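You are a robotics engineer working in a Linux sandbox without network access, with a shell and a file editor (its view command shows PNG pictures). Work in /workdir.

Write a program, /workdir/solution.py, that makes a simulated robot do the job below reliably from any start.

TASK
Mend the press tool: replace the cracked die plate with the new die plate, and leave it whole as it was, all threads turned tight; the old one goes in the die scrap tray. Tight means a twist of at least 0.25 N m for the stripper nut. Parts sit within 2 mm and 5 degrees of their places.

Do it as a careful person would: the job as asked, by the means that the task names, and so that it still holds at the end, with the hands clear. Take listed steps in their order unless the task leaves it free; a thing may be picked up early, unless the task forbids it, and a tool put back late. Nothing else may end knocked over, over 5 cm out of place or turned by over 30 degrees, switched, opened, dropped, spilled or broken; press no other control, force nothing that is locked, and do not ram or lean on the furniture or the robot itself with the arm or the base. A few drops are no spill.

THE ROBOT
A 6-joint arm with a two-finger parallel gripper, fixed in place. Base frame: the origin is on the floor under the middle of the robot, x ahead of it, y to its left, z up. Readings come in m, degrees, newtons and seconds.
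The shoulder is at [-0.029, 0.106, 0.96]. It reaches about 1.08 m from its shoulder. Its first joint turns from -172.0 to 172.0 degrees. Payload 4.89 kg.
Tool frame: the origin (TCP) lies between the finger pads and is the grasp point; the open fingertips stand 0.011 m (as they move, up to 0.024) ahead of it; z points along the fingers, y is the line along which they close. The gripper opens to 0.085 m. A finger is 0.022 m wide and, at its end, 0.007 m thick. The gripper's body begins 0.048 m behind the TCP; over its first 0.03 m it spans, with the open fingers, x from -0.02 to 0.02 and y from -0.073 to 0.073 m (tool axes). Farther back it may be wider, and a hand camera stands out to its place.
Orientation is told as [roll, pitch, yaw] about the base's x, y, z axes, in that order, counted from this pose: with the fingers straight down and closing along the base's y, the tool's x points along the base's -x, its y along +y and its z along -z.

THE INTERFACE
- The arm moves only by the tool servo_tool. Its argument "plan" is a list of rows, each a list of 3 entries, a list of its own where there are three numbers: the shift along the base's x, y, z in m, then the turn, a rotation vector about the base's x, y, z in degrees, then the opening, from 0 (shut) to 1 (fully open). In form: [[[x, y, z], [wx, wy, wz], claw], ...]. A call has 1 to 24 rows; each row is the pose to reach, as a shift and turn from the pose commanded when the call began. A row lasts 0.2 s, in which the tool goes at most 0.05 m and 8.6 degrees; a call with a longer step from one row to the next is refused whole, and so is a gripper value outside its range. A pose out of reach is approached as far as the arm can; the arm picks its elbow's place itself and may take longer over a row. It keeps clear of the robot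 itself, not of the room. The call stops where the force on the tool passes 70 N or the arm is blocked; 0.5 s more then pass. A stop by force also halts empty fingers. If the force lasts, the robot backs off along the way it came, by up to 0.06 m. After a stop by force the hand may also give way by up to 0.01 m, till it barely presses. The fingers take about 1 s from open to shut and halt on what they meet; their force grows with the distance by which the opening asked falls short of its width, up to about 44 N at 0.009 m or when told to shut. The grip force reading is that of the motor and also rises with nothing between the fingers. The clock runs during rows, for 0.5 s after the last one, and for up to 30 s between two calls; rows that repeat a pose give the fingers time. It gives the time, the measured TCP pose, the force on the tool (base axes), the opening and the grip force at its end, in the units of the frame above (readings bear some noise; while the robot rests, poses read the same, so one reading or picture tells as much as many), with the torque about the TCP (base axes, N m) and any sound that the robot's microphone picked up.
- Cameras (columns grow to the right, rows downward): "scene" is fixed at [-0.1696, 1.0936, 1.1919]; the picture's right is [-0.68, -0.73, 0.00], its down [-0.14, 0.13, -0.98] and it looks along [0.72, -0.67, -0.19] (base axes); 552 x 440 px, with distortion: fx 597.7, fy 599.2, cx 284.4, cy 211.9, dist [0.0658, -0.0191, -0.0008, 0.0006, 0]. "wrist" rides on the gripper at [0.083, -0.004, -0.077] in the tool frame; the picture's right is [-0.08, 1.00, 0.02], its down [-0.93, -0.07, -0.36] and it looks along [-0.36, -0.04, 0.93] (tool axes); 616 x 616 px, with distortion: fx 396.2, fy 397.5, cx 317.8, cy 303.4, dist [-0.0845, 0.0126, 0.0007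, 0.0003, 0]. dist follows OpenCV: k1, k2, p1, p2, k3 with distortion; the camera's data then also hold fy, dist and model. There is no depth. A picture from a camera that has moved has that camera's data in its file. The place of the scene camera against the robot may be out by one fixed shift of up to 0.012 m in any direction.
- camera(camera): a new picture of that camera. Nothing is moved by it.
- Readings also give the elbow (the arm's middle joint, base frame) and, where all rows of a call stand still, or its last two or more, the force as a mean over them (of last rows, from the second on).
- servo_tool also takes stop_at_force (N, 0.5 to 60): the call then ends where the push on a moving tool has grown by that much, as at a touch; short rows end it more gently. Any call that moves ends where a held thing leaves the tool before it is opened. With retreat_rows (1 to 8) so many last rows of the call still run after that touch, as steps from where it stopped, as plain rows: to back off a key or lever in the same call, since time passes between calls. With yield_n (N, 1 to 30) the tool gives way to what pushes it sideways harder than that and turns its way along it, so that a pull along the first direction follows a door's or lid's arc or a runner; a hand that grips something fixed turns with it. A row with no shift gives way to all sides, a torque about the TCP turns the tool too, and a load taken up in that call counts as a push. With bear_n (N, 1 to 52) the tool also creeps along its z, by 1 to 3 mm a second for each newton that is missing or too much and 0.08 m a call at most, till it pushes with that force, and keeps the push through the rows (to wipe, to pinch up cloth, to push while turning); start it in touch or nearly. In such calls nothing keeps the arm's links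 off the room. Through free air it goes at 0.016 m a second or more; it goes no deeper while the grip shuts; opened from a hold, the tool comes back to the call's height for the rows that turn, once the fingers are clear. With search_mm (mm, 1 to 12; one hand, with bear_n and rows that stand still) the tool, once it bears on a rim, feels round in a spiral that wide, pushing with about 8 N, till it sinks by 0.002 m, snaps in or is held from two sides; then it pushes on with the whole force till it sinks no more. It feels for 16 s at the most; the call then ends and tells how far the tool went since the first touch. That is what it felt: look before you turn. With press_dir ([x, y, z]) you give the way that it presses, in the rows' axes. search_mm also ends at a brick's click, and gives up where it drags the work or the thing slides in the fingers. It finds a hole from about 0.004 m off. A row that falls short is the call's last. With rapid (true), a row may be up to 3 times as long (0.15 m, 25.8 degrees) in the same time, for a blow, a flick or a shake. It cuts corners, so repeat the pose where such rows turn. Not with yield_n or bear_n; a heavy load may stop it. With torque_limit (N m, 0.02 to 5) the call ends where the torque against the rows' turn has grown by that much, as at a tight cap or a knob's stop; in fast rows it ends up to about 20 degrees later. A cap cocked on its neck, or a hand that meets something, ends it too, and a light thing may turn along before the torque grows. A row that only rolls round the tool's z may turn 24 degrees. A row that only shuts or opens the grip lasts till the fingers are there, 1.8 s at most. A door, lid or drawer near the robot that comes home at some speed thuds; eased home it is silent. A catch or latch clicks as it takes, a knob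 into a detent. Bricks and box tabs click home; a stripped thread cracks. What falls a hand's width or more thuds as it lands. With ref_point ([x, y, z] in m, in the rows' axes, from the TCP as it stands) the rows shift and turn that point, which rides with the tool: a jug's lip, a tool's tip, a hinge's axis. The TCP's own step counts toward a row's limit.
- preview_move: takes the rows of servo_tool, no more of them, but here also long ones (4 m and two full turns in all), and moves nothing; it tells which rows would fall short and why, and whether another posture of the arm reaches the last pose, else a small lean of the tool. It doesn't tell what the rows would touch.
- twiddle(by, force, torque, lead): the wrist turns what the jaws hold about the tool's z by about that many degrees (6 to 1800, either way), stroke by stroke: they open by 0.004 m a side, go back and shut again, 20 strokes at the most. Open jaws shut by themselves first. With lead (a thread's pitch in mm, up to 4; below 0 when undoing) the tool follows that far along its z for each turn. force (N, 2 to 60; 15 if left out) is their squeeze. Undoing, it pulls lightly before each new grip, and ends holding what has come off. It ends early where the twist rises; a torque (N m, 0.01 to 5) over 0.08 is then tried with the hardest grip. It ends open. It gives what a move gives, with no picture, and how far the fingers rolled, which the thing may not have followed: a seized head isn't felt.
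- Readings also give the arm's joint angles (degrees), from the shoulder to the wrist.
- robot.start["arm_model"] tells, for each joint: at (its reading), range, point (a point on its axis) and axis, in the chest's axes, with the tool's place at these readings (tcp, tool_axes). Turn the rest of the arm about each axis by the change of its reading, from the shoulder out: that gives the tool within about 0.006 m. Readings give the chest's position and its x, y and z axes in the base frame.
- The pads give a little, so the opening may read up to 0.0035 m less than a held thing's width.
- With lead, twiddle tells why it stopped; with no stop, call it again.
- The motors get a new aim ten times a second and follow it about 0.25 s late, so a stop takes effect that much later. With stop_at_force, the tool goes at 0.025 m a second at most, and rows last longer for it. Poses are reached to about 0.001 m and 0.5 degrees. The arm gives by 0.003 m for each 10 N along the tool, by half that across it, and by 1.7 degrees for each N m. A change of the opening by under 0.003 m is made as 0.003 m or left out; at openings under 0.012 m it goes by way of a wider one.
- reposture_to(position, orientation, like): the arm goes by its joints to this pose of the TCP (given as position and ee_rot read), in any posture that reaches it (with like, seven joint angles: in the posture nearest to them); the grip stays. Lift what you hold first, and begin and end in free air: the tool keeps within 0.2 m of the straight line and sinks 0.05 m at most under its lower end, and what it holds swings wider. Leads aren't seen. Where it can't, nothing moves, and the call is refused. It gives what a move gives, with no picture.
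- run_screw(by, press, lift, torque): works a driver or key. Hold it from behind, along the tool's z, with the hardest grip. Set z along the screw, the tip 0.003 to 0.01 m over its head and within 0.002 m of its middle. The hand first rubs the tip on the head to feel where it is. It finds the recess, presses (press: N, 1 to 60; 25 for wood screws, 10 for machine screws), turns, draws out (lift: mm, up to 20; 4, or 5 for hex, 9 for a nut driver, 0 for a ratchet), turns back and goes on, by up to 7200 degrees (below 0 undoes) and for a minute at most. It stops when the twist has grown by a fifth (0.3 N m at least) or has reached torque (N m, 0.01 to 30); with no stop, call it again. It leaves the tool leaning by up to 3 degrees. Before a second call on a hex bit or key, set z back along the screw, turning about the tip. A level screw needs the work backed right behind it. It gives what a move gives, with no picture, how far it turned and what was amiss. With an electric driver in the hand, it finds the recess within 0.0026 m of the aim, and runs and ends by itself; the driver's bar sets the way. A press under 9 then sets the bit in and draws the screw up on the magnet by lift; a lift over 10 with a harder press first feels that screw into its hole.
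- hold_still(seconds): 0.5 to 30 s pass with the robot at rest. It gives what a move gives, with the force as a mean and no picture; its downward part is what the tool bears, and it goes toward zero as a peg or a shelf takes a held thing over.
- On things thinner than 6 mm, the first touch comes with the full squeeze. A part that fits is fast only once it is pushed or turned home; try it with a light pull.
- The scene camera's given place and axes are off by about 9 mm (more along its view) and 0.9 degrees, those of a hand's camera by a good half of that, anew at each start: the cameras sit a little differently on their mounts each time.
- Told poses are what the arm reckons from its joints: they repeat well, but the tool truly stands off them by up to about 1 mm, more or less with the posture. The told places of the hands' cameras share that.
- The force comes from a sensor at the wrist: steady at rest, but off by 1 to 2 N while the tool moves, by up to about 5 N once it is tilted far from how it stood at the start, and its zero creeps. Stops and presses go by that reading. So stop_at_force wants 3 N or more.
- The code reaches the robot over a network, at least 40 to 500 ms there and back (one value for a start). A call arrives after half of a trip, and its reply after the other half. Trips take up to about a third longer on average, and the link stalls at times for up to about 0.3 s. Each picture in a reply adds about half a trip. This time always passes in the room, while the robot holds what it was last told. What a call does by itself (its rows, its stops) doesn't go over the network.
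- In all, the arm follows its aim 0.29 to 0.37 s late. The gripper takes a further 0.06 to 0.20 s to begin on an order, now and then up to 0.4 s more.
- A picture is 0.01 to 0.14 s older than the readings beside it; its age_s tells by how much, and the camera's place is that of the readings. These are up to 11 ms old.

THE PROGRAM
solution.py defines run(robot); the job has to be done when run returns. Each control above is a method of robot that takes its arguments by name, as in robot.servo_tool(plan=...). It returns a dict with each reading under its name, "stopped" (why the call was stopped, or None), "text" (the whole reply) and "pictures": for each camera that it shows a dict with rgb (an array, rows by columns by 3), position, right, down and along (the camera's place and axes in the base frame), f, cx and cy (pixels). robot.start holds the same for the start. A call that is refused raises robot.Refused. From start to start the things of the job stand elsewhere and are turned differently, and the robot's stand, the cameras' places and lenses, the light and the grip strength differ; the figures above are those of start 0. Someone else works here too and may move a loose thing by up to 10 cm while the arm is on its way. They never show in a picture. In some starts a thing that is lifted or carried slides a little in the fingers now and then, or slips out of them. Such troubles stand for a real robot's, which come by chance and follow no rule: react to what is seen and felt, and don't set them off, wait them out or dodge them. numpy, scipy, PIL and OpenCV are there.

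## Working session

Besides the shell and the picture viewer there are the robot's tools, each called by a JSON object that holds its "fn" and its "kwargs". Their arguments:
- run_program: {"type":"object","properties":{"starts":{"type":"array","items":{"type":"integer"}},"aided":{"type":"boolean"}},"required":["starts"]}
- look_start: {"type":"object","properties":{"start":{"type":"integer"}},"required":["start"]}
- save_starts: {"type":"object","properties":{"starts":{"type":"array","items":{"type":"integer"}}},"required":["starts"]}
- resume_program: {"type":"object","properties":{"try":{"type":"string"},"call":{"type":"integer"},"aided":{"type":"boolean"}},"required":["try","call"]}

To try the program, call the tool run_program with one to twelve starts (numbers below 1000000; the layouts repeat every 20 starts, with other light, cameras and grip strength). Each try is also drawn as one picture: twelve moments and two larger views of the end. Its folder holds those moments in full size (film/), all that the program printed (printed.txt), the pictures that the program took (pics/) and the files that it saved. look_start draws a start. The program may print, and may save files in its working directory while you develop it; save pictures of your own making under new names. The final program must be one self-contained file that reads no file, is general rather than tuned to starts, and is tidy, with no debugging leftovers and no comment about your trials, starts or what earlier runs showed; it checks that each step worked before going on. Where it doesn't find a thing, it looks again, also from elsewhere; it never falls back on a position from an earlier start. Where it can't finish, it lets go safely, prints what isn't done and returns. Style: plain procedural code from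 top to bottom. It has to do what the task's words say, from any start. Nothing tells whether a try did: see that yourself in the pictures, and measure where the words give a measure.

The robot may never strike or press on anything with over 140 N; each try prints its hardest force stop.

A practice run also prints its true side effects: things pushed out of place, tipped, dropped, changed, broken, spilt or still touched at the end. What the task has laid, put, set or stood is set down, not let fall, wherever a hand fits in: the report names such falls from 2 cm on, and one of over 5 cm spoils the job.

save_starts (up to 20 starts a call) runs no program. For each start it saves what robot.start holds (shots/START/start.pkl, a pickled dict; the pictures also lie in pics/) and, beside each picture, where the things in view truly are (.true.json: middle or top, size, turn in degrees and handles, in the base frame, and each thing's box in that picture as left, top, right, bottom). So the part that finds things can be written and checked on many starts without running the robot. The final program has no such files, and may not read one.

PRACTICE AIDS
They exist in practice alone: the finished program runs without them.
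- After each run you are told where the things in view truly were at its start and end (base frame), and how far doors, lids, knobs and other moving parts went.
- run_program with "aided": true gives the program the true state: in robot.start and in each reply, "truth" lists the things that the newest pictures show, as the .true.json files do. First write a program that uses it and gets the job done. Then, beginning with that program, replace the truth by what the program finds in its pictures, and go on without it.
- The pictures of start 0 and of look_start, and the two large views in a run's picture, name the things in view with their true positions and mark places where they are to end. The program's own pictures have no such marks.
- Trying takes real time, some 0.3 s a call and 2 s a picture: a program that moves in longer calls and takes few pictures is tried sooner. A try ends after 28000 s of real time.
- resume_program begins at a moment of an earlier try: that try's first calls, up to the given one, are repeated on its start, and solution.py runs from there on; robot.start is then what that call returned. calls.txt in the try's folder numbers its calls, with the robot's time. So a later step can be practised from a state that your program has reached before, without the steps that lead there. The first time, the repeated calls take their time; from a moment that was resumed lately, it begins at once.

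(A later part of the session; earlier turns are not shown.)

```bash
cd /workdir && cat src/g_find.py src/h_setup.py; cat dev/wrap.py dev/dv.py dev/ed.py dev/build.py; ls dev
```

```text
# ---------------------------------------------------------------- finding the parts

GOOD_FIT = {"nut": 0.65, "plate": 0.65, "shoe": 0.62, "tray": 0.56, "bolster": 0.65}
LOOK_HEIGHT = {"nut": 0.11, "plate": 0.17, "shoe": 0.19, "tray": 0.2, "bolster": 0.22}
SURVEY_HEIGHT = 0.34
SLIDING = freedom((8, 8, 0), (0, 0, 6))
TUMBLING = freedom((8, 8, 12), (12, 12, 6))
LEVELS = (0, 0.022, 0.05)    # of the bench, the shoe and the stack, on which a fallen part may lie


def look_at(cell, pose, height):
    """A picture from over the pose, with the hand along its x axis."""
    hand = at_height(levelled(pose), cell.bench + height)
    hand = within_reach(min(hand, hand @ turn(z=180), key=lambda option: abs(posture(option)[1])))
    if distance(hand_of(cell), hand) > 0.004 or np.linalg.norm(turn_between(hand_of(cell), hand)) > 3:
        travel(cell, hand)
    return look(cell)


def facing(point):
    """The upright pose at the point whose x axis leads away from the robot."""
    return placed(turn(z=bearing(point)), point)


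def overlook(cell, point, height=SURVEY_HEIGHT):
    """A picture from the robot's side with the point about in its middle."""
    return look_at(cell, facing(point) @ shift(x=-0.22 * height), height)


def seat_of(cell, part):
    return cell.shoe.pose @ part.seat


def on_posts(cell, part):
    """Whether the part sits, at any height, on the studs or pillars that it belongs on."""
    if part.seat is None or part.pose is None:
        return False
    return gap(part.pose, seat_of(cell, part)) < 3 * MM and tilt_of(part.pose) < 10


def set_pose(cell, part, pose):
    """What sits on the shoe goes along with it."""
    for rider in [other for other in cell.parts if part is cell.shoe and on_posts(cell, other)]:
        rider.pose = pose @ inverse(part.pose) @ rider.pose
    part.pose, part.lost = pose, False


def follow(cell, view, part, allowance=0.0):
    """Check that the part is about where it should be, and correct its pose."""
    trial, others, enough = copy(part), screens(cell, part), GOOD_FIT[part.kind] - allowance
    if part.lost or fit([view], trial, SLIDING, others, (8, 6, 4, 3, 4, 3, 2, 2)) < enough:
        return False
    set_pose(cell, part, trial.pose)
    return True


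def laid_down(cell, view, part, top):
    """The pose of rest that looks most like the part's own from the camera."""
    ups = [part.pose[:3, :3] @ tipped(*rest)[2, :3] for rest in RESTS[part.kind]]
    pose = turn(*-lean_onto(max(ups, key=lambda up: up[2]))) @ part.pose
    middle, ray = middle_of(part), middle_of(part) - eye_of(view)
    under = 0 if part.kind in ("shoe", "tray") else top[tuple(cells_of(cell, middle))]
    goal = middle + ray * (middle_of(part, resting(part, pose, cell.bench + under))[2] - middle[2]) / ray[2]
    return shift(*goal - middle_of(part, pose)) @ pose


def overlaps(part, others):
    """Whether a good share of the part would lie inside the others."""
    points = middle_of(part) + 0.8 * (apply(frame_of(part), corners(part.solids[0])) - middle_of(part))
    inside = np.zeros(len(points), bool)
    for other in others:
        local = apply(inverse(frame_of(other)), points)
        for solid in other.solids:
            inside |= (side_distance(solid, local) < -MM) & (local[:, 2] > solid[5]) & (local[:, 2] < solid[6] - MM)
    return inside.mean() > 0.2


def settle(cell, views, part, others, top, fallen):
    """Fit the part as resting on what is under it, or as leaning where that is clearly better; returns how well."""
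    reaches = (8, 5, 3, 2, 2) if part.kind == "nut" else (14, 9, 6, 4, 3, 2, 2)
    leaning, quality = copy(part), 0
    if fallen:
        quality = fit(views, leaning, TUMBLING, others, reaches) - 0.06
        if part.kind == "nut":    # it is the same any way round its axis, so its y axis can be laid level
            leaning.pose = leaning.pose @ turn(z=np.degrees(np.arctan2(leaning.pose[2, 1], leaning.pose[2, 0])))
        points = outline(leaning)
        around = tuple(cells_of(cell, np.vstack([points + k * (points - middle_of(leaning)) for k in (-0.5, 0.15)])).T)
        support = max(top[around].max(), cell.ground[around].max(), MM * (part.kind == "bolster"))
        quality *= support > 0 and -0.01 < points[:, 2].min() - cell.bench < support + 0.01
        part.pose = laid_down(cell, views[-1], leaning, top)
    stretch = 0.04 * (part.kind == "tray" and part.lost)
    resting_quality = fit(views, part, SLIDING + freedom(stretch=stretch), others, reaches)
    if quality > resting_quality:
        part.pose = leaning.pose
    return max(quality, resting_quality) * (not overlaps(part, others))


def sightings(cell, view, part, centre, half, fallen):
    """Copies of the part wherever, within half metres of the centre, the picture seems to show it; best first."""
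    others, top, found = screens(cell, part), part_heights(cell, part), []
    attitudes = [(0, 0), (0, 180)][:1 + (part.kind == "plate")]
    if fallen:
        attitudes = [rest for rest in RESTS[part.kind] if min(rest) >= 0] + LEANS[part.kind]
    for attitude in attitudes:
        span = 360 if np.any(np.mod(attitude, 180)) else 1 if part.kind == "nut" else 180
        pose = resting(part, tipped(*attitude), cell.bench)
        poses = [shift(*centre[:2], level) @ turn(z=yaw) @ pose for level in LEVELS[:1 + 2 * fallen]
                 for yaw in range(0, span, 20 if part.kind == "nut" else 8)]
        for pose in likely_poses(view, part, poses, half)[:12 if attitude in RESTS[part.kind] else 4]:
            trial = copy(part)
            trial.pose = pose
            quality = settle(cell, [view], trial, others, top, fallen)
            if quality > GOOD_FIT[part.kind]:
                found.append((quality, trial))
    return [trial for _, trial in sorted(found, key=lambda entry: -entry[0])]


def search(cell, view, part, centre, half, fallen, enough):
    """Look for the part in the picture and check what is found from near by; returns whether it fits well enough."""
    others, top, checked = screens(cell, part), part_heights(cell, part), []
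    for sighting in sightings(cell, view, part, centre, half, fallen):
        middle = middle_of(sighting)
        if len(checked) == 2 or any(np.linalg.norm(middle - earlier) < 0.03 for earlier in checked):
            continue
        checked.append(middle)
        near = look_at(cell, shift(*-0.04 * facing(middle)[:3, 0]) @ placed(sighting.pose, middle),
                       LOOK_HEIGHT[part.kind])
        trials = [sighting] + sightings(cell, near, part, middle, 0.04, fallen)[:10]
        qualities = [settle(cell, [view, near], trial, others, top, fallen) for trial in trials]
        best = trials[np.argmax(qualities)]
        trace("near", near.n, part.name, np.array(qualities), agreement([near], best, others), middle_of(best) * 1000, tilt_of(best.pose))
        if min(max(qualities), agreement([near], best, others)) > enough:
            if part.pose is not None and best.pose[:3, 0] @ part.pose[:3, 0] < 0:
                best.pose = best.pose @ turn(z=180)
            set_pose(cell, part, best.pose)
            part.size = best.size
            return True
    return False


def demanded(part, number):
    """How well a find has to fit at the so-manieth look. Small parts are easily mistaken, so they start higher."""
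    return GOOD_FIT[part.kind] + max(0.18 - 0.025 * number, 0) * bool(LEANS[part.kind])


def locate(cell, part):
    """Find the part as it lies now, looking ever farther from where it last was, and then near it again."""
    if on_posts(cell, part):
        locate(cell, cell.shoe)
    else:
        look_at(cell, part.pose, LOOK_HEIGHT[part.kind] + 0.05 * part.lost)
    if follow(cell, look(cell), part):
        return
    last = facing(part.pose[:3, 3])
    near = [(0, 0, 0.26), (0, 0.12, 0.2), (0, -0.12, 0.2), (0.1, 0, 0.2), (-0.12, 0, 0.2)]
    far = [(x, y, 0.3) for x, y in ((-0.05, 0.28), (-0.05, -0.28), (-0.25, 0), (-0.15, -0.5), (-0.15, 0.5))]
    for number, (x, y, height) in enumerate([(0, 0, None)] + near + far + near):
        centre = apply(last, np.array([x, y, 0]))
        view = overlook(cell, centre, height + 0.05 * (part.kind == "bolster")) if height else look(cell)
        if search(cell, view, part, centre, 0.8 * (height or 0.2), bool(LEANS[part.kind]), demanded(part, number)):
            return
    raise Stuck(f"the {part.name} is not to be found")


# ---------------------------------------------------------------- getting to know the bench

# The press tool from the shoe up: name, kind, colour, shape, and its seat's x and z in mm.
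STACK = (("cracked die plate", "plate", "metal", DIE, 0, 22),
         ("guide plate", "plate", "metal", GUIDE, 0, 36),
         ("stripper plate", "plate", "blue", STRIPPER, 0, 44),
         ("left nut", "nut", "black", NUT, -31, 54),
         ("right nut", "nut", "black", NUT, 31, 54),
         ("punch bolster", "bolster", "red", BOLSTER, 0, 76))
PRESS = sum((moved(solids, x * MM, z * MM) for *_, solids, x, z in reversed(STACK)), ()) + SHOE


def press_in(view, centre, half, scales):
    """The whole press tool, if the picture shows it within half metres of the centre."""
    trials = []
    for scale in scales:
        press = new_part("press tool", "shoe", "red", PRESS, size=scale)
        poses = [shift(*centre) @ turn(z=yaw) for yaw in range(0, 180, 4)]
        for pose in likely_poses(view, press, poses, half)[:6]:
            trial = new_part("press tool", "shoe", "red", PRESS, pose, scale)
            free = freedom((20, 20, 15), (0, 0, 6), scale=0.03 * (len(scales) > 1))
            trials.append((fit([view], trial, free, reaches=(12, 8, 8, 5, 3, 2, 2)), trial))
    quality, press = max(trials, key=lambda entry: entry[0], default=(0, None))
    trace("press", quality)
    return press if quality > 0.55 else None


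def calibrate(cell, press):
    """See the press from all round, which gives its pose and size and the camera's true place on the hand.

    Returns the pictures if they agree with one another.
    """
    views, slopes, places = [look(cell)], [], []
    for back, height, yaw in ((0.04, 0.26, 0), (0, 0.19, 90), (0, 0.18, 0), (0, 0.18, -90)):
        hand = within_reach(press.pose @ shift(0, -back, height) @ turn(z=90))
        heading = posture(hand)[1]
        move(cell, [hand @ turn(z=np.clip(yaw, -160 - heading, 160 - heading))])
        views.append(look(cell))
        seen = press_in(views[-1], press.pose[:3, 3], 0.06, press.size[:1])
        if seen:
            slopes.append(np.c_[np.eye(2), -views[-1].hand[:2, :2]])
            places.append(seen.pose[:2, 3])
    if len(places) < 3:
        return None
    x, y, *offset = np.linalg.lstsq(np.vstack(slopes), np.concatenate(places), rcond=None)[0]
    press.pose = placed(press.pose, [x, y, press.pose[2, 3]])
    for view in views:
        view.mount = shift(*offset) @ cell.mount
    free = freedom((10, 10, 15), (0, 0, 3), scale=0.04, camera=(6, 6, 8, 1, 1, 1))
    fit(views, press, free, reaches=(12, 8, 6, 4, 3, 4, 3, 2, 2))
    if min(agreement([view], press) for view in views) < GOOD_FIT["shoe"]:
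        return None
    cell.mount = views[0].mount
    return views


def find_press(cell):
    """Spot the press with the scene camera and measure it with the hand's; returns it and the pictures."""
    picture = cell.robot.start["pictures"]["scene"]
    for x, y in ((0, 0), (-0.06, 0), (0, -0.1), (0, 0.1), (-0.05, -0.25), (-0.05, 0.25)):
        spot = facing(spot_press(make_view(picture, np.eye(4), camera_pose(picture)))) @ shift(x, y)
        move(cell, [within_reach(spot @ shift(-0.09, 0, SURVEY_HEIGHT))])
        press = press_in(look(cell), spot[:3, 3], 0.3, (0.94, 1.0, 1.06))
        if press:
            if press.pose[:2, 1] @ spot[:2, 0] < 0:
                press.pose = press.pose @ turn(z=180)    # its y axis is to point away from the robot
            views = calibrate(cell, press)
            if views:
                return press, views
        picture = cell.robot.camera(camera="scene")["pictures"]["scene"]
    raise Stuck("the press tool is not to be found")


def touch_bench(cell, press, views):
    """Feel the bench's height, which the pictures give only against the camera's."""
    spot = free_spot(cell, 0.06)
    hand = facing(spot) @ shift(z=tip_length(0))
    set_jaws(cell, 0)
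    travel(cell, shift(z=0.035) @ hand)
    if not feel(cell, shift(z=-0.025) @ hand, 4, 0.003):
        raise Stuck("the bench is not where the pictures show it")
    move(cell, [shift(z=0.004) @ hand_of(cell)])
    feel(cell, shift(z=-0.008) @ hand_of(cell), 3.5, 0.001)
    error = hand_of(cell)[2, 3] - hand[2, 3]
    trace("touch", error * 1000)
    cell.bench += error
    cell.mount, press.pose = shift(z=error) @ cell.mount, shift(z=error) @ press.pose
    for view in views:
        view.mount = cell.mount
    withdraw(cell)


def survey(cell, parts, views):
    """Look over the bench, to the right of the press first, until the parts are found."""
    places = ((0.26, -0.04), (0.05, -0.12), (0.4, -0.1), (-0.25, -0.06), (0.25, -0.22), (0.3, 0.08), (-0.4, -0.1))
    for number, (x, y) in enumerate(2 * places):
        if any(part.lost for part in parts):
            centre = apply(cell.shoe.pose, np.array([x, y, 0]))
            view = overlook(cell, centre)
            views.append(view)
            map_ground(cell, views)
            for part in parts:
                if part.lost and search(cell, view, part, centre, 0.36, False, demanded(part, number)):
                    views.append(look(cell))
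    for part in parts:
        if part.lost:
            raise Stuck(f"the {part.name} is not to be found")
    map_ground(cell, views)


def get_to_know(cell):
    """Find everything; returns the parts of the stack, the new die plate and the tray."""
    press, views = find_press(cell)
    cell.shoe, cell.parts, cell.bench = press, [press], press.pose[2, 3]
    map_ground(cell, views)
    touch_bench(cell, press, views)

    scale = press.size[0]
    cell.shoe = new_part("die shoe", "shoe", "green", SHOE, press.pose, scale)
    stack = []
    for name, kind, colour, solids, x, z in STACK:
        seat = shift(x * MM * scale, 0, z * MM * scale)
        stack.append(new_part(name, kind, colour, solids, press.pose @ seat, scale, seat))
    new_die = new_part("new die plate", "plate", "metal", DIE, None, scale, stack[0].seat)
    cell.tray = new_part("scrap tray", "tray", "red", TRAY)
    cell.parts = [cell.shoe, cell.tray, new_die] + stack
    survey(cell, [cell.tray, new_die], views)
    return stack, new_die




# ================= practice wrapper
import pickle as _pk, time as _tm, traceback as _tb
_L = open('log.txt', 'w'); _S = {'n': 0, 't': 0, 'truth': {}, 'cell': None, 'calls': 0}
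np.set_printoptions(precision=2, suppress=True, linewidth=200)
def trace(*a):
    print('[%d|%.0f]' % (_S['calls'], _S['t']), *[round(float(x), 3) if isinstance(x, (float, np.floating)) else x for x in a], file=_L, flush=True)
def _P(p): return 'None' if p is None else '%s y%.1f t%.1f' % (p[:3, 3] * 1000, yaw_of(p), tilt_of(p))
class _Robot:
    def __init__(s, r): s.r = r; s.start = r.start; s.Refused = r.Refused
    def __getattr__(s, n):
        def f(**k):
            if n == 'servo_tool' and _S.get('fault'):
                r = _S['fault'](s, k)
                if r: return r
            r = getattr(s.r, n)(**k); _S['calls'] += 1
            if n == 'camera':
                t = r.get('truth', []); _S['truth'] = t['things'] if isinstance(t, dict) else t
            else:
                _S['t'] = r['time']
                if r['stopped'] or r.get('heard') or n != 'servo_tool' or 'bear_n' in k or np.linalg.norm(r['contact_force']) > 9:
                    trace('  *', n, {a: b for a, b in k.items() if a != 'plan'}, r['position'], r['ee_rot'], 'F', r['contact_force'], 'M', r['moment'], 'o', r['opening'], (r['stopped'] or '')[:90], r.get('heard', ''), r.get('fingers rolled', ''), r.get('the tool went since the first touch', ''))
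            return r
        return f
def _wrap(name, show):
    g = globals()[name]
    def f(*a, **k):
        t0 = _tm.process_time(); r = g(*a, **k); s = show(r, *a, **k)
        if s is not None: trace(name, *s, '(%.1fs)' % (_tm.process_time() - t0))
        return r
    globals()[name] = f
_look = look
def look(cell):
    new = cell.view is None; v = _look(cell); _S['cell'] = cell
    if new:
        _S['n'] += 1; v.n = _S['n']
        d = dict(vars(v)); d['image'] = cv2.imencode('.png', np.clip(v.image + .5, 0, 255).astype(np.uint8))[1]
        c = {k: x for k, x in vars(cell).items() if k not in ('robot', 'view', 'grid', 'ground')}
        c['reading'] = {k: x for k, x in cell.reading.items() if k != 'pictures'}
        _pk.dump(dict(view=d, cell=c, truth=_S['truth']), open('v%03d.pkl' % v.n, 'wb'))
    return v
_wrap('follow', lambda r, cell, v, p, *a: ('v%d' % v.n, p.name, r, agreement([v], p, screens(cell, p)), _P(p.pose)))
_wrap('search', lambda r, cell, v, p, *a: ('v%d' % v.n, p.name, a[2:], r, r and agreement([v], p, screens(cell, p)), _P(p.pose)))
_wrap('calibrate', lambda r, cell, p: ([round(agreement([v], p), 2) for v in r or []], _P(p.pose), p.size[0], (cell.mount - cell.told_mount)[:3, 3] * 1000))
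_wrap('best_grip', lambda r, cell, p, g: (p.name, _P(r.hand), 'hold', _P(r.hold), r.width, r.rough) if r else (p.name, 'NONE'))
_wrap('pick', lambda r, cell, p, g: (p.name, cell.reading['opening'], cell.reading['grip_force']))
_wrap('align', lambda r, cell, g: ((hand_of(cell) - g)[:3, 3] * 1000, turn_between(g, hand_of(cell))) if distance(hand_of(cell), g) > .0004 else None)
_wrap('lower', lambda r, cell, g, f: (cell.load.name, r * 1000, 'goal', _P(g)))
_wrap('held_fast', lambda r, cell: (r, cell.reading['contact_force']))
_wrap('drag', lambda r, cell, p: (p.name, _P(p.pose)))
_wrap('bring', lambda r, cell, p, place: ('=========== done', p.name, place))
#FAULT
_run = run
def run(robot):
    try: _run(_Robot(robot))
    except Exception: print(_tb.format_exc()[-1200:])
    trace('end', _tm.process_time()); _L.close()
import glob,pickle,sys
for f in sorted(glob.glob('/workdir/src/*.py')): exec(compile(open(f).read(),f,'exec'))
np.set_printoptions(precision=2,suppress=True,linewidth=200)
def V(d,mount=None):
    if isinstance(d,str): d=pickle.load(open(glob.glob(d)[0],'rb'))
    H=shift(*d['p']); H[:3,:3]=d['R']
    m=inverse(H)@camera_pose(d['pic'])
    v=make_view(d['pic'],H,m,d['o']); v.truth=d['truth']; v.tag=d['tag']; v.told=camera_pose(d['pic']); v.rgb=d['pic']['rgb']
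    return v
def unify(vs):
    m=vs[0].mount
    for v in vs: v.hand=v.told@inverse(m); v.mount=m
    return m
def draw(v,parts,k=2,others=(),crop=True):
    im=cv2.resize(np.clip(v.image,0,255).astype(np.uint8),None,fx=k,fy=k,interpolation=cv2.INTER_CUBIC); al=[]
    for p in parts:
        m=match_edges(v,p,others,2)
        if not m: continue
        px=project(v,apply(frame_of(p),m.points)); al.append(px)
        for q,t,o in zip(px,m.trust,m.offset):
            cv2.circle(im,tuple(np.round(((q+.5)*k-.5)*16).astype(int)),16,(0,255,0) if t>.5 and abs(o)<1.2 else (255,0,255),-1,cv2.LINE_AA,4)
    if crop and al:
        al=np.vstack(al); a=np.maximum((al.min(0)-15)*k,0).astype(int); b=((al.max(0)+15)*k).astype(int); im=im[a[1]:b[1],a[0]:b[0]]
    return im
def sheet(ims,cols,cell=None,name='/workdir/dev/m.png'):
    if cell: ims=[cv2.resize(i,None,fx=cell/max(i.shape[:2]),fy=cell/max(i.shape[:2]),interpolation=cv2.INTER_AREA) for i in ims]
    h=max(i.shape[0] for i in ims); w=max(i.shape[1] for i in ims); M=np.zeros((h*((len(ims)+cols-1)//cols),w*cols,3),np.uint8)
    for k,i in enumerate(ims): M[k//cols*h:k//cols*h+i.shape[0],k%cols*w:k%cols*w+i.shape[1]]=i
    cv2.imwrite(name,M[...,::-1])
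import json,time,os
def T(i,name):
    for f in sorted(glob.glob(f'/workdir/shots/{i%20}/pics/*.true.json')+glob.glob(f'/workdir/shots/{i%20+20}/pics/*.true.json')):
        for t in json.load(open(f))['things']:
            if t['name']==name and 'centre' in t: return t
def trace(*a): print(*a)
def L(run,n):
    d=pickle.load(open(glob.glob(f'/workdir/runs/{run}')[0]+'/v%03d.pkl'%n,'rb')); v=SimpleNamespace(**d['view']); v.image=cv2.imdecode(v.image,1).astype(np.float32)
    c=SimpleNamespace(**d['cell']); c.view=v; v.truth=d['truth']
    if hasattr(c,'bench'): c.grid=level_grid(c.shoe.pose[:3,3],.6,GRID_STEP,c.bench); c.ground=np.zeros(c.grid.shape[:2],np.float32); c.by={p.name:p for p in c.parts}
    if not hasattr(c,'load'): c.load=None
    return c,v
def sub(f,a,b):
    import glob
    f=glob.glob('/workdir/src/'+f+'_*')[0] if len(f)==1 else '/workdir/'+f
    s=open(f).read(); assert s.count(a)==1,(f,s.count(a),a); open(f,'w').write(s.replace(a,b))
def fn(f,name,new):
    import glob,re
    f=glob.glob('/workdir/src/'+f+'_*')[0]; s=open(f).read(); a=s.index('def '+name+'('); m=re.search(r'\n\n\n',s[a:]); b=a+m.end() if m else len(s)
    open(f,'w').write(s[:a]+(new.strip('\n')+('\n\n\n' if m else '\n') if new else '')+s[b:])
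import glob,sys,re
s=''.join(open(f).read() for f in sorted(glob.glob('/workdir/src/*.py')))
if len(sys.argv)>1 and sys.argv[1]=='final':
    s=re.sub(r'(?m)^ *trace\(.*\n','',s)
else:
    w=open('/workdir/dev/wrap.py').read()
    if len(sys.argv)>1: w=w.replace('#FAULT',open(sys.argv[1]).read())
    s+=w
open('/workdir/solution.py','w').write(s); compile(s,'s','exec'); print(len(s.splitlines()),'lines')
allS0.png
allS1.png
allW0.png
allW1.png
build.py
cal0.pkl
cal5.pkl
dv.py
e1.py
e2.py
e3.py
e4.py
e5.py
e6.py
ed.py
lib0.py
lint.py
m.png
mont.py
mp.py
ortho.py
t1.py
t10.py
t11.py
t12.py
t13.py
t14.py
t15.py
t16.py
t17.py
t18.py
t19.py
t2.py
t20.py
t3.py
t4.py
t5.py
t6.py
t7.py
t8.py
t9.py
tr.py
wrap.py
x0.py
```

```bash
cd /workdir && grep -n "MISHAP\|best_grip\|lower\|=====" runs/017_start42/log.txt | cut -c1-230 | tail -50
```

```text
23:[48|115] lower punch bolster 2.177 goal [880.24 105.67 767.02] y-148.9 t0.0 (0.0s)
25:[53|124] bring =========== done punch bolster aside (0.7s)
28:[58|136] best_grip right nut [798.44 347.52 826.35] y83.4 t0.0 hold [ -0.    -0.   -30.74] y-180.0 t0.0 0.026 False (0.2s)
42:[79|424] lower right nut -2.982 goal [704.09 482.49 738.3 ] y173.4 t0.0 (0.0s)
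44:[85|438] bring =========== done right nut aside (1.1s)
49:[89|447] best_grip left nut [806.14 412.97 826.35] y83.3 t0.0 hold [ -0.    -0.   -30.74] y-180.0 t0.0 0.026 False (0.2s)
61:[107|684] lower left nut -2.368 goal [646.09 446.49 738.3 ] y173.4 t0.0 (0.0s)
63:[113|699] bring =========== done left nut aside (1.1s)
68:[117|708] best_grip stripper plate [802.18 380.53 807.48] y83.4 t0.0 hold [ -0.    -0.   -22.48] y-180.0 t0.0 0.049 False (0.2s)
74:[133|739] lower stripper plate -3.041 goal [662.09 560.49 738.3 ] y-96.7 t0.0 (0.0s)
76:[138|747] bring =========== done stripper plate aside (0.8s)
81:[143|761] best_grip guide plate [802.35 380.4  798.16] y83.4 t0.0 hold [ -0.    -0.   -21.64] y-180.0 t0.0 0.053 False (0.2s)
86:[157|789] lower guide plate -2.651 goal [702.09 154.49 738.3 ] y-96.6 t0.0 (0.0s)
88:[162|798] bring =========== done guide plate aside (0.9s)
93:[167|810] best_grip cracked die plate [802.4  380.56 782.39] y83.5 t0.0 hold [ -0.    -0.   -20.74] y-180.0 t0.0 0.057 False (0.2s)
98:[181|840] lower cracked die plate -2.209 goal [724.09  24.49 738.3 ] y-96.6 t0.0 (0.0s)
100:[187|855] bring =========== done cracked die plate aside (0.9s)
103:[192|868] best_grip new die plate [669.68 282.83 759.04] y89.4 t0.0 hold [  0.     0.   -20.74] y0.0 t0.0 0.057 False (0.1s)
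109:[207|899] lower new die plate -2.722 goal [802.42 380.68 761.65] y83.3 t0.0 (0.0s)
112:[212|907] bring =========== done new die plate press (0.9s)
115:[214|912] best_grip guide plate [701.75 153.99 759.94] y83.4 t0.0 hold [ -0.    -0.   -21.64] y-180.0 t0.0 0.053 False (0.1s)
120:[226|938] lower guide plate 9.819 goal [802.43 380.72 776.51] y-96.6 t0.0 (0.0s)
124:[233|953] bring =========== done guide plate press (0.9s)
127:[235|958] best_grip stripper plate [661.67 559.42 760.78] y83.8 t0.0 hold [ -0.    -0.   -22.48] y-180.0 t0.0 0.049 False (0.1s)
133:[250|987] lower stripper plate -1.755 goal [802.47 380.62 785.  ] y-96.7 t0.0 (0.0s)
136:[255|995] bring =========== done stripper plate press (0.9s)
139:[257|1001] best_grip left nut [645.29 446.13 769.04] y-6.6 t0.0 hold [ -0.    -0.   -30.74] y-180.0 t0.0 0.026 False (0.2s)
141:[264|1014] MISHAP left nut the fingers did not shut on it
152:[284|1070] best_grip left nut [608.07 394.24 773.57] y2.8 t15.0 hold [  5.16   0.   -35.13] y-180.0 t15.0 0.026 False (0.1s)
157:[294|1088] MISHAP left nut it slipped out of the fingers
165:[309|1125] best_grip left nut [653.79 390.88 761.49] y-82.4 t60.0 hold [ -3.33   0.   -13.94] y-120.0 t120.0 0.026 False (0.1s)
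171:[326|1161] lower left nut -1.035 goal [ 792.09 -129.51  757.41] y0.0 t180.0 (0.0s)
174:[335|1187] best_grip left nut [ 799.26 -121.26  761.49] y53.4 t60.0 hold [ -3.33  -0.   -13.94] y30.0 t120.0 0.026 False (0.1s)
180:[350|1213] lower left nut 1.35 goal [ 792.09 -129.51  757.41] y0.0 t180.0 (0.0s)
183:[359|1238] best_grip left nut [ 800.52 -117.25  761.49] y53.4 t60.0 hold [ -3.33  -0.   -13.94] y30.0 t120.0 0.026 False (0.1s)
188:[370|1259] lower left nut 1.254 goal [ 792.09 -129.51  757.41] y0.0 t180.0 (0.0s)
191:[379|1285] best_grip left nut [ 800.32 -117.23  761.49] y53.3 t60.0 hold [ -3.33  -0.   -13.94] y30.0 t120.0 0.026 False (0.1s)
198:[394|1310] lower left nut 0.858 goal [ 792.09 -129.51  757.41] y0.0 t180.0 (0.0s)
201:[403|1336] best_grip left nut [ 800.22 -116.78  761.49] y53.4 t60.0 hold [ -3.33  -0.   -13.94] y30.0 t120.0 0.026 False (0.1s)
206:[415|1358] lower left nut 1.318 goal [ 792.09 -129.51  757.41] y0.0 t180.0 (0.0s)
209:[424|1383] best_grip left nut [ 800.67 -117.33  761.49] y53.3 t60.0 hold [ -3.33  -0.   -13.94] y30.0 t120.0 0.026 False (0.1s)
216:[439|1409] lower left nut 1.601 goal [ 792.09 -129.51  757.41] y0.0 t180.0 (0.0s)
219:[448|1435] best_grip left nut [ 800.43 -117.46  761.49] y53.4 t60.0 hold [ -3.33  -0.   -13.94] y30.0 t120.0 0.026 False (0.1s)
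225:[463|1460] lower left nut 0.892 goal [ 792.09 -129.51  757.41] y0.0 t180.0 (0.0s)
228:[472|1486] best_grip left nut [ 800.05 -117.2   761.49] y53.4 t60.0 hold [ -3.33  -0.   -13.94] y30.0 t120.0 0.026 False (0.1s)
233:[481|1504] lower left nut 0.791 goal [ 792.09 -129.51  757.41] y0.0 t180.0 (0.0s)
236:[490|1530] best_grip left nut [ 800.51 -117.51  761.49] y53.4 t60.0 hold [ -3.33  -0.   -13.94] y30.0 t120.0 0.026 False (0.1s)
243:[505|1556] lower left nut 1.19 goal [ 792.09 -129.51  757.41] y0.0 t180.0 (0.0s)
246:[514|1581] best_grip left nut [ 800.41 -117.78  761.49] y53.4 t60.0 hold [ -3.33  -0.   -13.94] y30.0 t120.0 0.026 False (0.1s)
252:[527|1605] lower left nut 1.085 goal [ 792.09 -129.51  757.41] y0.0 t180.0 (0.0s)
```

View /workdir/start0/pics/000_scene.png

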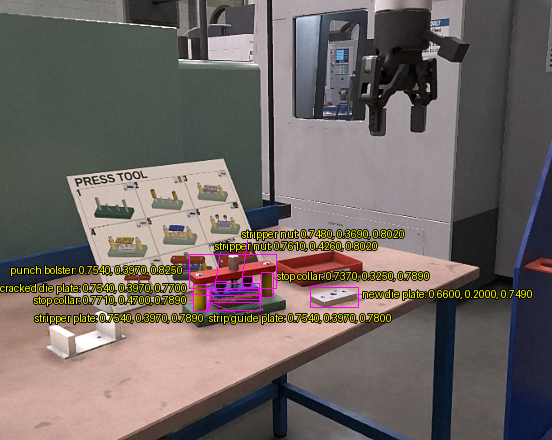

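```bash
cd /workdir && cat dev/x0.py; cat dev/tr.py; sed -n 139,172p runs/017_start42/log.txt | cut -c1-260; ls runs/017_start42 | head -20; sed -n 300,312p runs/017_start42/calls.txt | cut -c1-200
```

```text
import numpy as np
from scipy.spatial.transform import Rotation as Ro
def run(robot):
    S={'r':robot.start,'c':0}
    p0=np.array(S['r']['position']); y0=S['r']['ee_rot'][2]
    def go(d=(0,0,0),dy=0,n=4,**k):
        plan=[[(np.array(d)*.001*(i+1)/n).tolist(),[0,0,dy*(i+1)/n],S['c']] for i in range(n)]
        S['r']=robot.servo_tool(plan=plan+plan[-1:],**k); return S['r']
    def P(): return np.array(S['r']['position'])
    def show(t,truth=False):
        r=S['r']; s=''
        if truth:
            T=robot.camera(camera='wrist')['truth']; T=T['things'] if isinstance(T,dict) else T
            n=min([x for x in T if 'nut' in x['name']],key=lambda x:np.linalg.norm(x['centre']-P())); p=[x for x in T if x['name']=='stripper plate'][0]
            s='nut z%.0f y%.0f t%.1f plate %.0f'%(n['centre'][2]*1000,n['yaw'],n['tilt'],p['yaw'])
        print(' ',t,np.round((P()-p0)*1000,1).tolist(),round(r['ee_rot'][2]-y0),r['contact_force'],r['moment'][2],(r['stopped'] or '')[17:40],s)
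    def pull(t,f=5):
        r=go((0,0,10),n=8,stop_at_force=f); show(t); return bool(r['stopped'])
    def tw(by,tq,f=45):
        S['r']=robot.twiddle(by=by,force=f,lead=1.25*np.sign(by),torque=tq); show('tw %s'%S['r']['fingers rolled'],True)
    show('start',True)
import pickle,sys,numpy as np
np.set_printoptions(precision=1,suppress=True,linewidth=200)
run=sys.argv[1]; names=sys.argv[4:] or ['nut','stripper plate']
for n in range(int(sys.argv[2]),int(sys.argv[3])+1):
    d=pickle.load(open(f'/workdir/runs/{run}/v%03d.pkl'%n,'rb')); h=d['view']['hand']
    print(n,'H',h[:3,3]*1000,round(np.degrees(np.arctan2(h[1,0],h[0,0]))),' | '.join('%s %s y%.0f t%.1f'%(t['name'][-9:],np.array(t['centre'])*1000,t['yaw'],t.get('tilt',-1)) for t in d['truth'] if any(k in t['name'] for k in names) and 'centre' in t))
[257|1001] best_grip left nut [645.29 446.13 769.04] y-6.6 t0.0 hold [ -0.    -0.   -30.74] y-180.0 t0.0 0.026 False (0.2s)
[263|1012] align [0.41 0.07 0.76] [-0.3   0.03 -0.07] (0.0s)
[264|1014] MISHAP left nut the fingers did not shut on it
[268|1020] follow v59 left nut False 0.016 [645.29 446.13 738.3 ] y173.4 t0.0 (0.0s)
[270|1028] near 60 left nut [0.71 0.71 0.71 0.7  0.7  0.7  0.71] 0.985 [603.82 394.41 751.67] 0.0
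[272|1034] near 61 left nut [0.] 0.723 [699.96 481.23 755.21] 25.208
[272|1034] search v59 left nut (True, 0.8300000000000001) False False [645.29 446.13 738.3 ] y173.4 t0.0 (7.2s)
[276|1048] near 63 left nut [0.85 0.84 0.85 0.85 0.84 0.85 0.84] 0.995 [603.15 393.42 751.67] 0.0
[276|1048] search v62 left nut (True, 0.805) True 0.681 [603.15 393.42 738.3 ] y-177.2 t0.0 (6.3s)
[278|1055] follow v64 die shoe True 0.844 [802.1  380.46 738.3 ] y-96.6 t0.0 (0.1s)
[280|1060] follow v65 right nut True 0.97 [703.15 482.07 738.3 ] y173.4 t0.0 (0.0s)
[282|1066] follow v66 die shoe True 0.851 [802.13 380.45 738.3 ] y-96.6 t0.0 (0.1s)
[284|1070] follow v67 left nut True 0.983 [603.97 394.04 738.3 ] y-177.2 t0.0 (0.0s)
[284|1070] best_grip left nut [608.07 394.24 773.57] y2.8 t15.0 hold [  5.16   0.   -35.13] y-180.0 t15.0 0.026 False (0.1s)
[290|1082] align [ 0.73 -0.44  0.23] [ 0.2  -0.19 -0.4 ] (0.0s)
[292|1084] gripped left nut 0.766 [-2.27 -0.31  0.  ]
[293|1086] pick left nut 0.025 44.7 (0.1s)
[294|1088]   * servo_tool {} [0.6202, 0.3798, 0.8246] [0.2, 14.7, 1.3] F [-1.0, 0.0, -0.1] M [-0.05, -0.13, 0.03] o 0.0 stopped in row 6: the held thing left the tool; the commanded pose is now the measured one   
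[294|1088] MISHAP left nut it slipped out of the fingers
[299|1096] follow v69 left nut False 0.085 [614.09 379.47 789.88] y-178.7 t0.4 (0.0s)
[301|1104] near 70 left nut [0.88 0.88 0.88 0.88 0.88 0.88] 0.866 [651.66 404.45 744.03] 180.0
[301|1104] search v69 left nut (True, 0.8300000000000001) True 0.893 [651.66 404.45 757.41] y18.4 t180.0 (6.0s)
[303|1111] follow v71 die shoe True 0.863 [802.19 380.48 738.3 ] y-96.6 t0.0 (0.1s)
[305|1116] follow v72 right nut True 0.982 [703.56 481.81 738.3 ] y173.4 t0.0 (0.0s)
[307|1121] follow v73 die shoe True 0.856 [802.07 380.33 738.3 ] y-96.6 t0.0 (0.1s)
[309|1125] follow v74 left nut True 0.805 [651.96 404.5  757.41] y14.0 t180.0 (0.0s)
[309|1125] best_grip left nut [653.79 390.88 761.49] y-82.4 t60.0 hold [ -3.33   0.   -13.94] y-120.0 t120.0 0.026 False (0.1s)
[316|1141] align [-0.39  0.02 -0.49] [ 0.2  -0.02  0.07] (0.0s)
[319|1144] pick left nut 0.026 44.8 (0.1s)
[322|1154] hold left nut 0.907 True [ 0.   -0.   -2.69] [-0. -0.  0.]
[325|1158] align [-0.13  0.37 -0.1 ] [-0.17  0.22 -0.12] (0.0s)
[326|1161]   * servo_tool {'stop_at_force': 5} [0.7902, -0.1451, 0.7618] [-0.1, 60.0, -96.8] F [-2.0, -1.7, 0.1] M [0.25, -0.08, -0.16] o 0.026 stopped in row 11: the force on the tool changed by as much as was asked; the commanded po   
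[326|1161] lower left nut -1.035 goal [ 792.09 -129.51  757.41] y0.0 t180.0 (0.0s)
[332|1178] follow v77 die shoe True 0.847 [802.2 380.5 738.3] y-96.6 t0.0 (0.1s)
calls.txt
film
film.png
log.txt
pics
printed.txt
solution.py
v001.pkl
v002.pkl
v003.pkl
v004.pkl
v005.pkl
v006.pkl
v007.pkl
v008.pkl
v009.pkl
v010.pkl
v011.pkl
v012.pkl
v013.pkl
300 1103.7 s servo_tool
301 1103.9 s camera
302 1110.7 s servo_tool
303 1110.8 s camera
304 1115.7 s servo_tool
305 1115.9 s camera
306 1120.7 s servo_tool
307 1120.8 s camera
308 1125.0 s servo_tool
309 1125.2 s camera
310 1127.3 s servo_tool
311 1132.8 s servo_tool
312 1134.3 s servo_tool
```

```bash
cd /workdir && grep -n "MISHAP" runs/017_start55/log.txt; awk '/done stripper plate press/{f=1} f' runs/017_start55/log.txt | cut -c1-250 | head -70
```

```text
200:[345|1648] MISHAP right nut it is not between the fingers
[267|1035] bring =========== done stripper plate press (0.8s)
[267|1035] follow v64 die shoe True 0.862 [804.87 445.96 729.8 ] y-77.8 t0.0 (0.1s)
[269|1041] follow v65 left nut True 0.946 [636.78 457.95 729.8 ] y162.2 t0.0 (0.0s)
[269|1041] best_grip left nut [636.78 457.95 760.46] y42.2 t0.0 hold [ -0.     0.   -30.66] y120.0 t0.0 0.026 False (0.2s)
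[274|1050] gripped left nut 0.832 [-1.11 -0.05  0.  ]
[275|1052] pick left nut 0.025 40.6 (0.1s)
[277|1057] hold left nut 0.939 True [ 0.   -0.   -0.05] [ 0. -0.  0.]
[277|1057] follow v67 die shoe True 0.685 [804.51 446.15 729.8 ] y-77.8 t0.0 (0.1s)
[278|1059]   * servo_tool {'stop_at_force': 6} [0.7974, 0.4784, 0.8276] [-0.1, 0.0, 102.1] F [-1.7, -0.8, 0.8] M [0.1, -0.21, 0.02] o 0.025 stopped in row 7: the force on the tool changed by as much as was asked; the commanded pos   
[278|1059] lower left nut 10.152 goal [797.58 478.1  786.74] y102.2 t0.0 (0.0s)
[279|1062]   * servo_tool {'bear_n': 8, 'torque_limit': 0.15} [0.7977, 0.478, 0.8271] [0.1, -0.1, -17.8] F [-4.2, -3.7, 8.6] M [-0.22, -0.07, 0.05] o 0.025    
[280|1064]   * servo_tool {'stop_at_force': 4} [0.7978, 0.478, 0.8272] [0.0, 0.0, -17.8] F [-3.1, -3.6, 0.2] M [-0.04, -0.19, 0.03] o 0.025 stopped in row 8: the force on the tool changed by as much as was asked; the commanded pos   
[282|1067] held_fast True [-3.9, -4.4, 0.8] (0.0s)
[283|1132]   * twiddle {'by': 1800, 'force': 30, 'torque': 0.15, 'lead': 1.25} [0.7971, 0.4781, 0.8243] [0.6, -0.4, -127.8] F [-1.0, -0.6, 0.3] M [0.09, -0.13, 0.0] o 0.038   1010.0 
[284|1132] nut on stud 68 0.809 [0.47 0.12 4.69] [0.16 0.28 2.07]
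[285|1199]   * twiddle {'by': 1800, 'force': 30, 'torque': 0.15, 'lead': 1.25} [0.7976, 0.4782, 0.8213] [-0.3, 0.0, -127.8] F [-0.9, -0.6, 0.0] M [0.09, -0.11, 0.01] o 0.038   900.0 
[286|1199] nut on stud 69 0.796 [0.42 0.48 1.72] [0.34 0.54 2.48]
[287|1258]   * twiddle {'by': 1800, 'force': 30, 'torque': 0.15, 'lead': 1.25} [0.7972, 0.4782, 0.8194] [-0.2, 0.6, 38.0] F [-0.8, -0.1, 0.6] M [-0.01, -0.11, 0.02] o 0.038 the twist at the wrist rose to the torque asked for  588.0 
[288|1258] nut on stud 70 0.814 [-1.02 -0.36 -0.1 ] [-0.37 -0.32  2.22]
[304|1274] twists [0.   0.13 0.13 0.1  0.12 0.08 0.17 0.14 0.19 0.23 0.23 0.28 0.33 0.23 0.39]
[309|1284] follow v71 die shoe True 0.843 [804.66 446.2  729.8 ] y-77.8 t0.0 (0.0s)
[309|1284] follow v71 left nut True 0.9 [797.76 477.8  786.74] y-77.8 t0.0 (0.0s)
[309|1284] bring =========== done left nut press (1.1s)
[309|1284] follow v71 die shoe True 0.843 [804.66 446.2  729.8 ] y-77.8 t0.0 (0.0s)
[311|1289] follow v72 right nut True 0.932 [678.72 512.69 729.8 ] y12.2 t0.0 (0.0s)
[311|1289] best_grip right nut [678.72 512.69 760.46] y12.2 t0.0 hold [  0.     0.   -30.66] y0.0 t0.0 0.026 False (0.2s)
[317|1299] align [-0.32 -0.19  0.74] [-0.01  0.51 -0.34] (0.0s)
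[319|1301] gripped right nut 0.686 [-1.25  0.1   0.  ]
[320|1302] pick right nut 0.025 41.0 (0.1s)
[323|1309] hold right nut 0.85 True [-0. -0.  0.] [ 0. -0.  0.]
[323|1309] follow v74 die shoe True 0.867 [804.11 445.39 729.8 ] y-77.8 t0.0 (0.1s)
[326|1313] align [-0.73 -0.28 -0.2 ] [ 0.02 -0.1  -0.08] (0.0s)
[327|1315]   * servo_tool {'stop_at_force': 6} [0.8105, 0.4154, 0.8288] [-0.1, 0.0, 102.1] F [-1.0, 0.1, 0.7] M [0.01, -0.16, 0.02] o 0.025 stopped in row 7: the force on the tool changed by as much as was asked; the commanded pos   
[327|1315] lower right nut 11.407 goal [811.   413.44 786.74] y102.2 t0.0 (0.0s)
[328|1317]   * servo_tool {'bear_n': 8, 'torque_limit': 0.15} [0.8126, 0.4137, 0.8289] [0.6, -0.6, -18.0] F [3.6, -0.2, 7.2] M [-0.01, -0.28, 0.02] o 0.025    
[329|1320] held_fast False [-1.0, -0.3, -0.1] (0.0s)
[331|1326]   * servo_tool {'stop_at_force': 6} [0.8102, 0.4154, 0.8286] [-0.1, 0.3, 102.3] F [0.0, 0.0, 1.0] M [0.03, -0.01, 0.0] o 0.025 stopped in row 7: the force on the tool changed by as much as was asked; the commanded pos   
[332|1339]   * servo_tool {'bear_n': 8, 'search_mm': 3} [0.8105, 0.4159, 0.8192] [0.1, 0.8, 102.2] F [-0.7, -0.4, 2.3] M [0.06, -0.08, 0.01] o 0.025 stopped in row 3: it sank and bears again, or is held from two sides; the commanded pose i   [0.0001,
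[333|1342]   * servo_tool {'bear_n': 8, 'torque_limit': 0.15} [0.8122, 0.4142, 0.8192] [-1.0, -0.9, -17.8] F [1.2, -4.7, 7.6] M [-0.14, -0.23, 0.03] o 0.025    
[334|1343]   * servo_tool {'stop_at_force': 4} [0.8122, 0.414, 0.8192] [-0.9, -0.6, -17.8] F [2.0, -1.0, 0.8] M [-0.02, -0.18, 0.0] o 0.025 stopped in row 5: the force on the tool changed by as much as was asked; the commanded pos   
[336|1346] held_fast True [3.0, -3.5, 1.5] (0.0s)
[337|1411]   * twiddle {'by': 1800, 'force': 30, 'torque': 0.15, 'lead': 1.25} [0.811, 0.4149, 0.8206] [0.3, -1.5, -128.5] F [-0.8, -0.5, 0.4] M [0.07, -0.11, 0.0] o 0.037   1010.0 
[338|1411] nut on stud 75 0.743 [ 0.43  1.12 -0.14] [0.24 0.33 2.99]
[339|1476]   * twiddle {'by': 1800, 'force': 30, 'torque': 0.15, 'lead': 1.25} [0.8107, 0.4143, 0.8226] [0.2, -1.2, -128.7] F [-0.9, -0.5, -0.1] M [0.07, -0.13, -0.01] o 0.037   900.0 
[341|1541]   * twiddle {'by': 1800, 'force': 30, 'torque': 0.15, 'lead': 1.25} [0.8108, 0.4148, 0.8246] [-0.2, -1.2, -128.8] F [-1.2, -0.3, 0.2] M [0.05, -0.17, 0.0] o 0.037   900.0 
[343|1606]   * twiddle {'by': 1800, 'force': 30, 'torque': 0.15, 'lead': 1.25} [0.811, 0.4144, 0.8273] [-0.1, -1.4, -129.5] F [-1.1, 0.0, 0.5] M [-0.02, -0.17, -0.01] o 0.037   900.0 
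[345|1648]   * twiddle {'by': 1800, 'force': 30, 'torque': 0.15, 'lead': 1.25} [0.8122, 0.4123, 0.8316] [0.1, 1.6, 50.5] F [-1.4, -0.3, 0.5] M [0.06, -0.18, 0.0] o 0.0 the grip shut on nothing  360.0 
[345|1648] MISHAP right nut it is not between the fingers
[350|1657] follow v79 die shoe True 0.827 [804.52 445.89 729.8 ] y-77.8 t0.0 (0.0s)
[350|1657] follow v79 right nut False 0.262 [812.14 415.06 796.35] y-129.5 t1.3 (0.0s)
[352|1664] near 80 right nut [0.87 0.86] 0.911 [811.51 414.04 798.47] 0.412
[352|1664] search v79 right nut (True, 0.8300000000000001) True 0.928 [811.6  414.07 785.19] y-157.9 t0.4 (4.3s)
[354|1671] follow v81 die shoe True 0.908 [804.63 446.23 729.8 ] y-77.8 t0.0 (0.0s)
[354|1671] follow v81 die shoe True 0.905 [804.63 446.23 729.8 ] y-77.8 t0.0 (0.0s)
[354|1671] follow v81 die shoe True 0.902 [804.63 446.23 729.8 ] y-77.8 t0.0 (0.0s)
[354|1671] follow v81 right nut True 0.933 [811.69 414.52 785.19] y-158.0 t0.4 (0.0s)
[354|1671] best_grip right nut [811.49 414.44 815.85] y-38.0 t0.4 hold [  0.    -0.   -30.66] y-120.0 t0.0 0.026 False (0.1s)
[361|1686] align [-0.49 -0.24 -0.25] [-0.12  0.1   0.15] (0.0s)
[362|1756]   * twiddle {'by': -1800, 'force': 30, 'torque': 0.15, 'lead': -1.25} [0.8112, 0.4137, 0.8212] [0.3, -0.4, 172.1] F [-0.9, -0.3, 0.6] M [0.05, -0.14, 0.0] o 0.037   -930.0 
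[363|1756] nut on stud 82 0.774 [-0.85 -0.72  6.81] [ 0.25 -0.14 -2.79]
[364|1803]   * twiddle {'by': -1800, 'force': 30, 'torque': 0.15, 'lead': -1.25} [0.811, 0.4135, 0.8293] [0.2, 0.0, 172.1] F [-0.9, -0.6, 0.6] M [0.1, -0.12, -0.02] o 0.025 it has come off its thread and is still held  -540.0 
[365|1803] gripped right nut 0.711 [ 2.2  -0.01 -0.  ]
[366|1804] pick right nut 0.025 40.9 (0.2s)
[368|1808] hold right nut 0.886 False [-1.04 -0.03  1.45] [ 0.08 -1.89  0.  ]
[368|1808] follow v84 die shoe True 0.852 [804.17 445.2  729.8 ] y-77.8 t0.0 (0.0s)
[371|1812] align [-0.32 -0.15  0.6 ] [0.13 0.32 0.34] (0.0s)
[372|1814]   * servo_tool {'stop_at_force': 6} [0.8107, 0.4138, 0.8244] [0.0, 1.7, 102.1] F [-0.3, -0.2, 1.9] M [0.07, -0.14, 0.01] o 0.025 stopped in row 9: the force on the tool changed by as much as was asked; the commanded pos   
[372|1814] lower right nut 8.434 goal [811.06 413.25 786.74] y102.2 t0.0 (0.0s)
[373|1817]   * servo_tool {'bear_n': 8, 'torque_limit': 0.15} [0.8105, 0.414, 0.8237] [-1.1, -0.5, -17.8] F [-3.1, 1.3, 6.4] M [0.17, -0.09, 0.02] o 0.025    
[374|1819]   * servo_tool {'stop_at_force': 4} [0.8105, 0.414, 0.8237] [-1.1, -0.5, -17.9] F [-1.1, -0.5, 1.1] M [0.12, -0.17, -0.01] o 0.025 stopped in row 6: the force on the tool changed by as much as was asked; the commanded pos   
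```

```bash
cd /workdir && for d in runs/017_start*; do echo $d; awk '/done stripper plate press/{f=1} f' $d/log.txt | grep "lower .* nut\|held_fast\|twists" | cut -c1-150 | sed 's/goal.*//' | tr '\n' ';' | sed 's/\[[0-9]*|[0-9]*\]//g; s/(0.0s)//g'; echo; done
```

```text
runs/017_start0
 lower left nut 6.962 ; held_fast True [-2.0, 1.8, 0.2] ; twists [0.   0.14 0.17 0.2  0.21 0.15 0.19 0.17 0.13 0.1  0.09 0.12 0.22 0.23 0.25 0.31 0.3  0.3  0.37]; lower right nut 6.876 ; held_fast True [-0.9, -0.7, -0.8] ; twists [0.   0.25 0.23 0.2  0.16 0.16 0.14 0.11 0.08 0.12 0.16 0.27 0.35];
runs/017_start17
 lower left nut 6.828 ; held_fast True [1.2, -2.5, 0.2] ; twists [0.   0.3  0.34]; lower right nut 7.073 ; held_fast True [-2.0, -0.3, -1.7] ; twists [0.   0.29 0.31 0.15 0.39];
runs/017_start3
 lower left nut 9.295 ; held_fast True [2.4, -2.4, 1.8] ; twists [0.   0.29 0.34]; lower right nut 7.764 ; held_fast True [3.2, 1.0, 1.0] ; twists [0.   0.27 0.4 ];
runs/017_start4
 lower left nut 5.487 ; held_fast True [-1.8, 0.8, -1.3] ; twists [0.   0.23 0.33]; lower right nut 6.322 ; held_fast True [-1.6, 4.0, -0.1] ; twists [0.   0.17 0.3  0.33];
runs/017_start41
 lower left nut 7.257 ; held_fast True [1.2, -1.1, 0.5] ; twists [0.   0.26 0.24 0.32 0.38]; lower right nut 8.731 ; held_fast True [1.7, -2.1, 1.2] ; twists [0.   0.26 0.33];
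runs/017_start42
 lower left nut -1.035 ; lower left nut 1.35 ; lower left nut 1.254 ; lower left nut 0.858 ; lower left nut 1.318 ; lower left nut 1.601 ; lower left nut 0.892 ; lower left nut 0.791 ; lower left nut 1.19 ; lower left nut 1.085 ;
runs/017_start45
 lower left nut 8.992 ; held_fast True [-2.7, -3.9, -1.3] ; twists [ 0.    0.12 -0.01  0.24  0.29  0.26  0.18  0.32  0.39]; lower right nut 7.95 ; held_fast True [-3.8, 0.9, -0.3] ; twists [0.   0.16 0.09 0.07 0.22 0.43];
runs/017_start51
 lower left nut 7.737 ; held_fast True [1.6, -8.4, 0.0] ; twists [0.   0.26 0.22 0.29 0.22 0.32 0.47]; lower right nut 8.27 ; held_fast False [0.0, -0.7, -0.8] ; held_fast True [3.9, 0.3, -1.1] ; twists [0.   0.31 0.47];
runs/017_start53
 lower left nut 9.287 ; held_fast True [-3.9, -1.7, 0.1] ; twists [0.   0.29 0.26 0.36]; lower right nut 8.645 ; held_fast True [-4.0, -1.9, -1.5] ; twists [0.   0.36];
runs/017_start55
 lower left nut 10.152 ; held_fast True [-3.9, -4.4, 0.8] ; twists [0.   0.13 0.13 0.1  0.12 0.08 0.17 0.14 0.19 0.23 0.23 0.28 0.33 0.23 0.39]; lower right nut 11.407 ; held_fast False [-1.0, -0.3, -0.1] ; held_fast True [3.0, -3.5, 1.5] ; lower right nut 8.434 ; held_fast True [-3.5, 1.6, 1.2] ; twists [0.   0.28 0.3  0.34];
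runs/017_start6
 lower left nut 8.021 ; held_fast True [-0.1, -4.4, 0.8] ; twists [0.   0.3  0.17 0.37]; lower right nut 6.595 ; held_fast True [1.2, -0.8, -0.8] ; twists [0.   0.47];
runs/017_start9
 lower left nut 8.743 ; held_fast True [-3.1, 1.5, -0.7] ; twists [0.   0.17 0.17 0.21 0.25 0.23 0.3  0.34]; lower right nut 8.637 ; held_fast True [-0.2, 2.0, -2.8] ; twists [0.   0.14 0.15 0.16 0.25 0.31 0.33 0.31 0.4 ];
```

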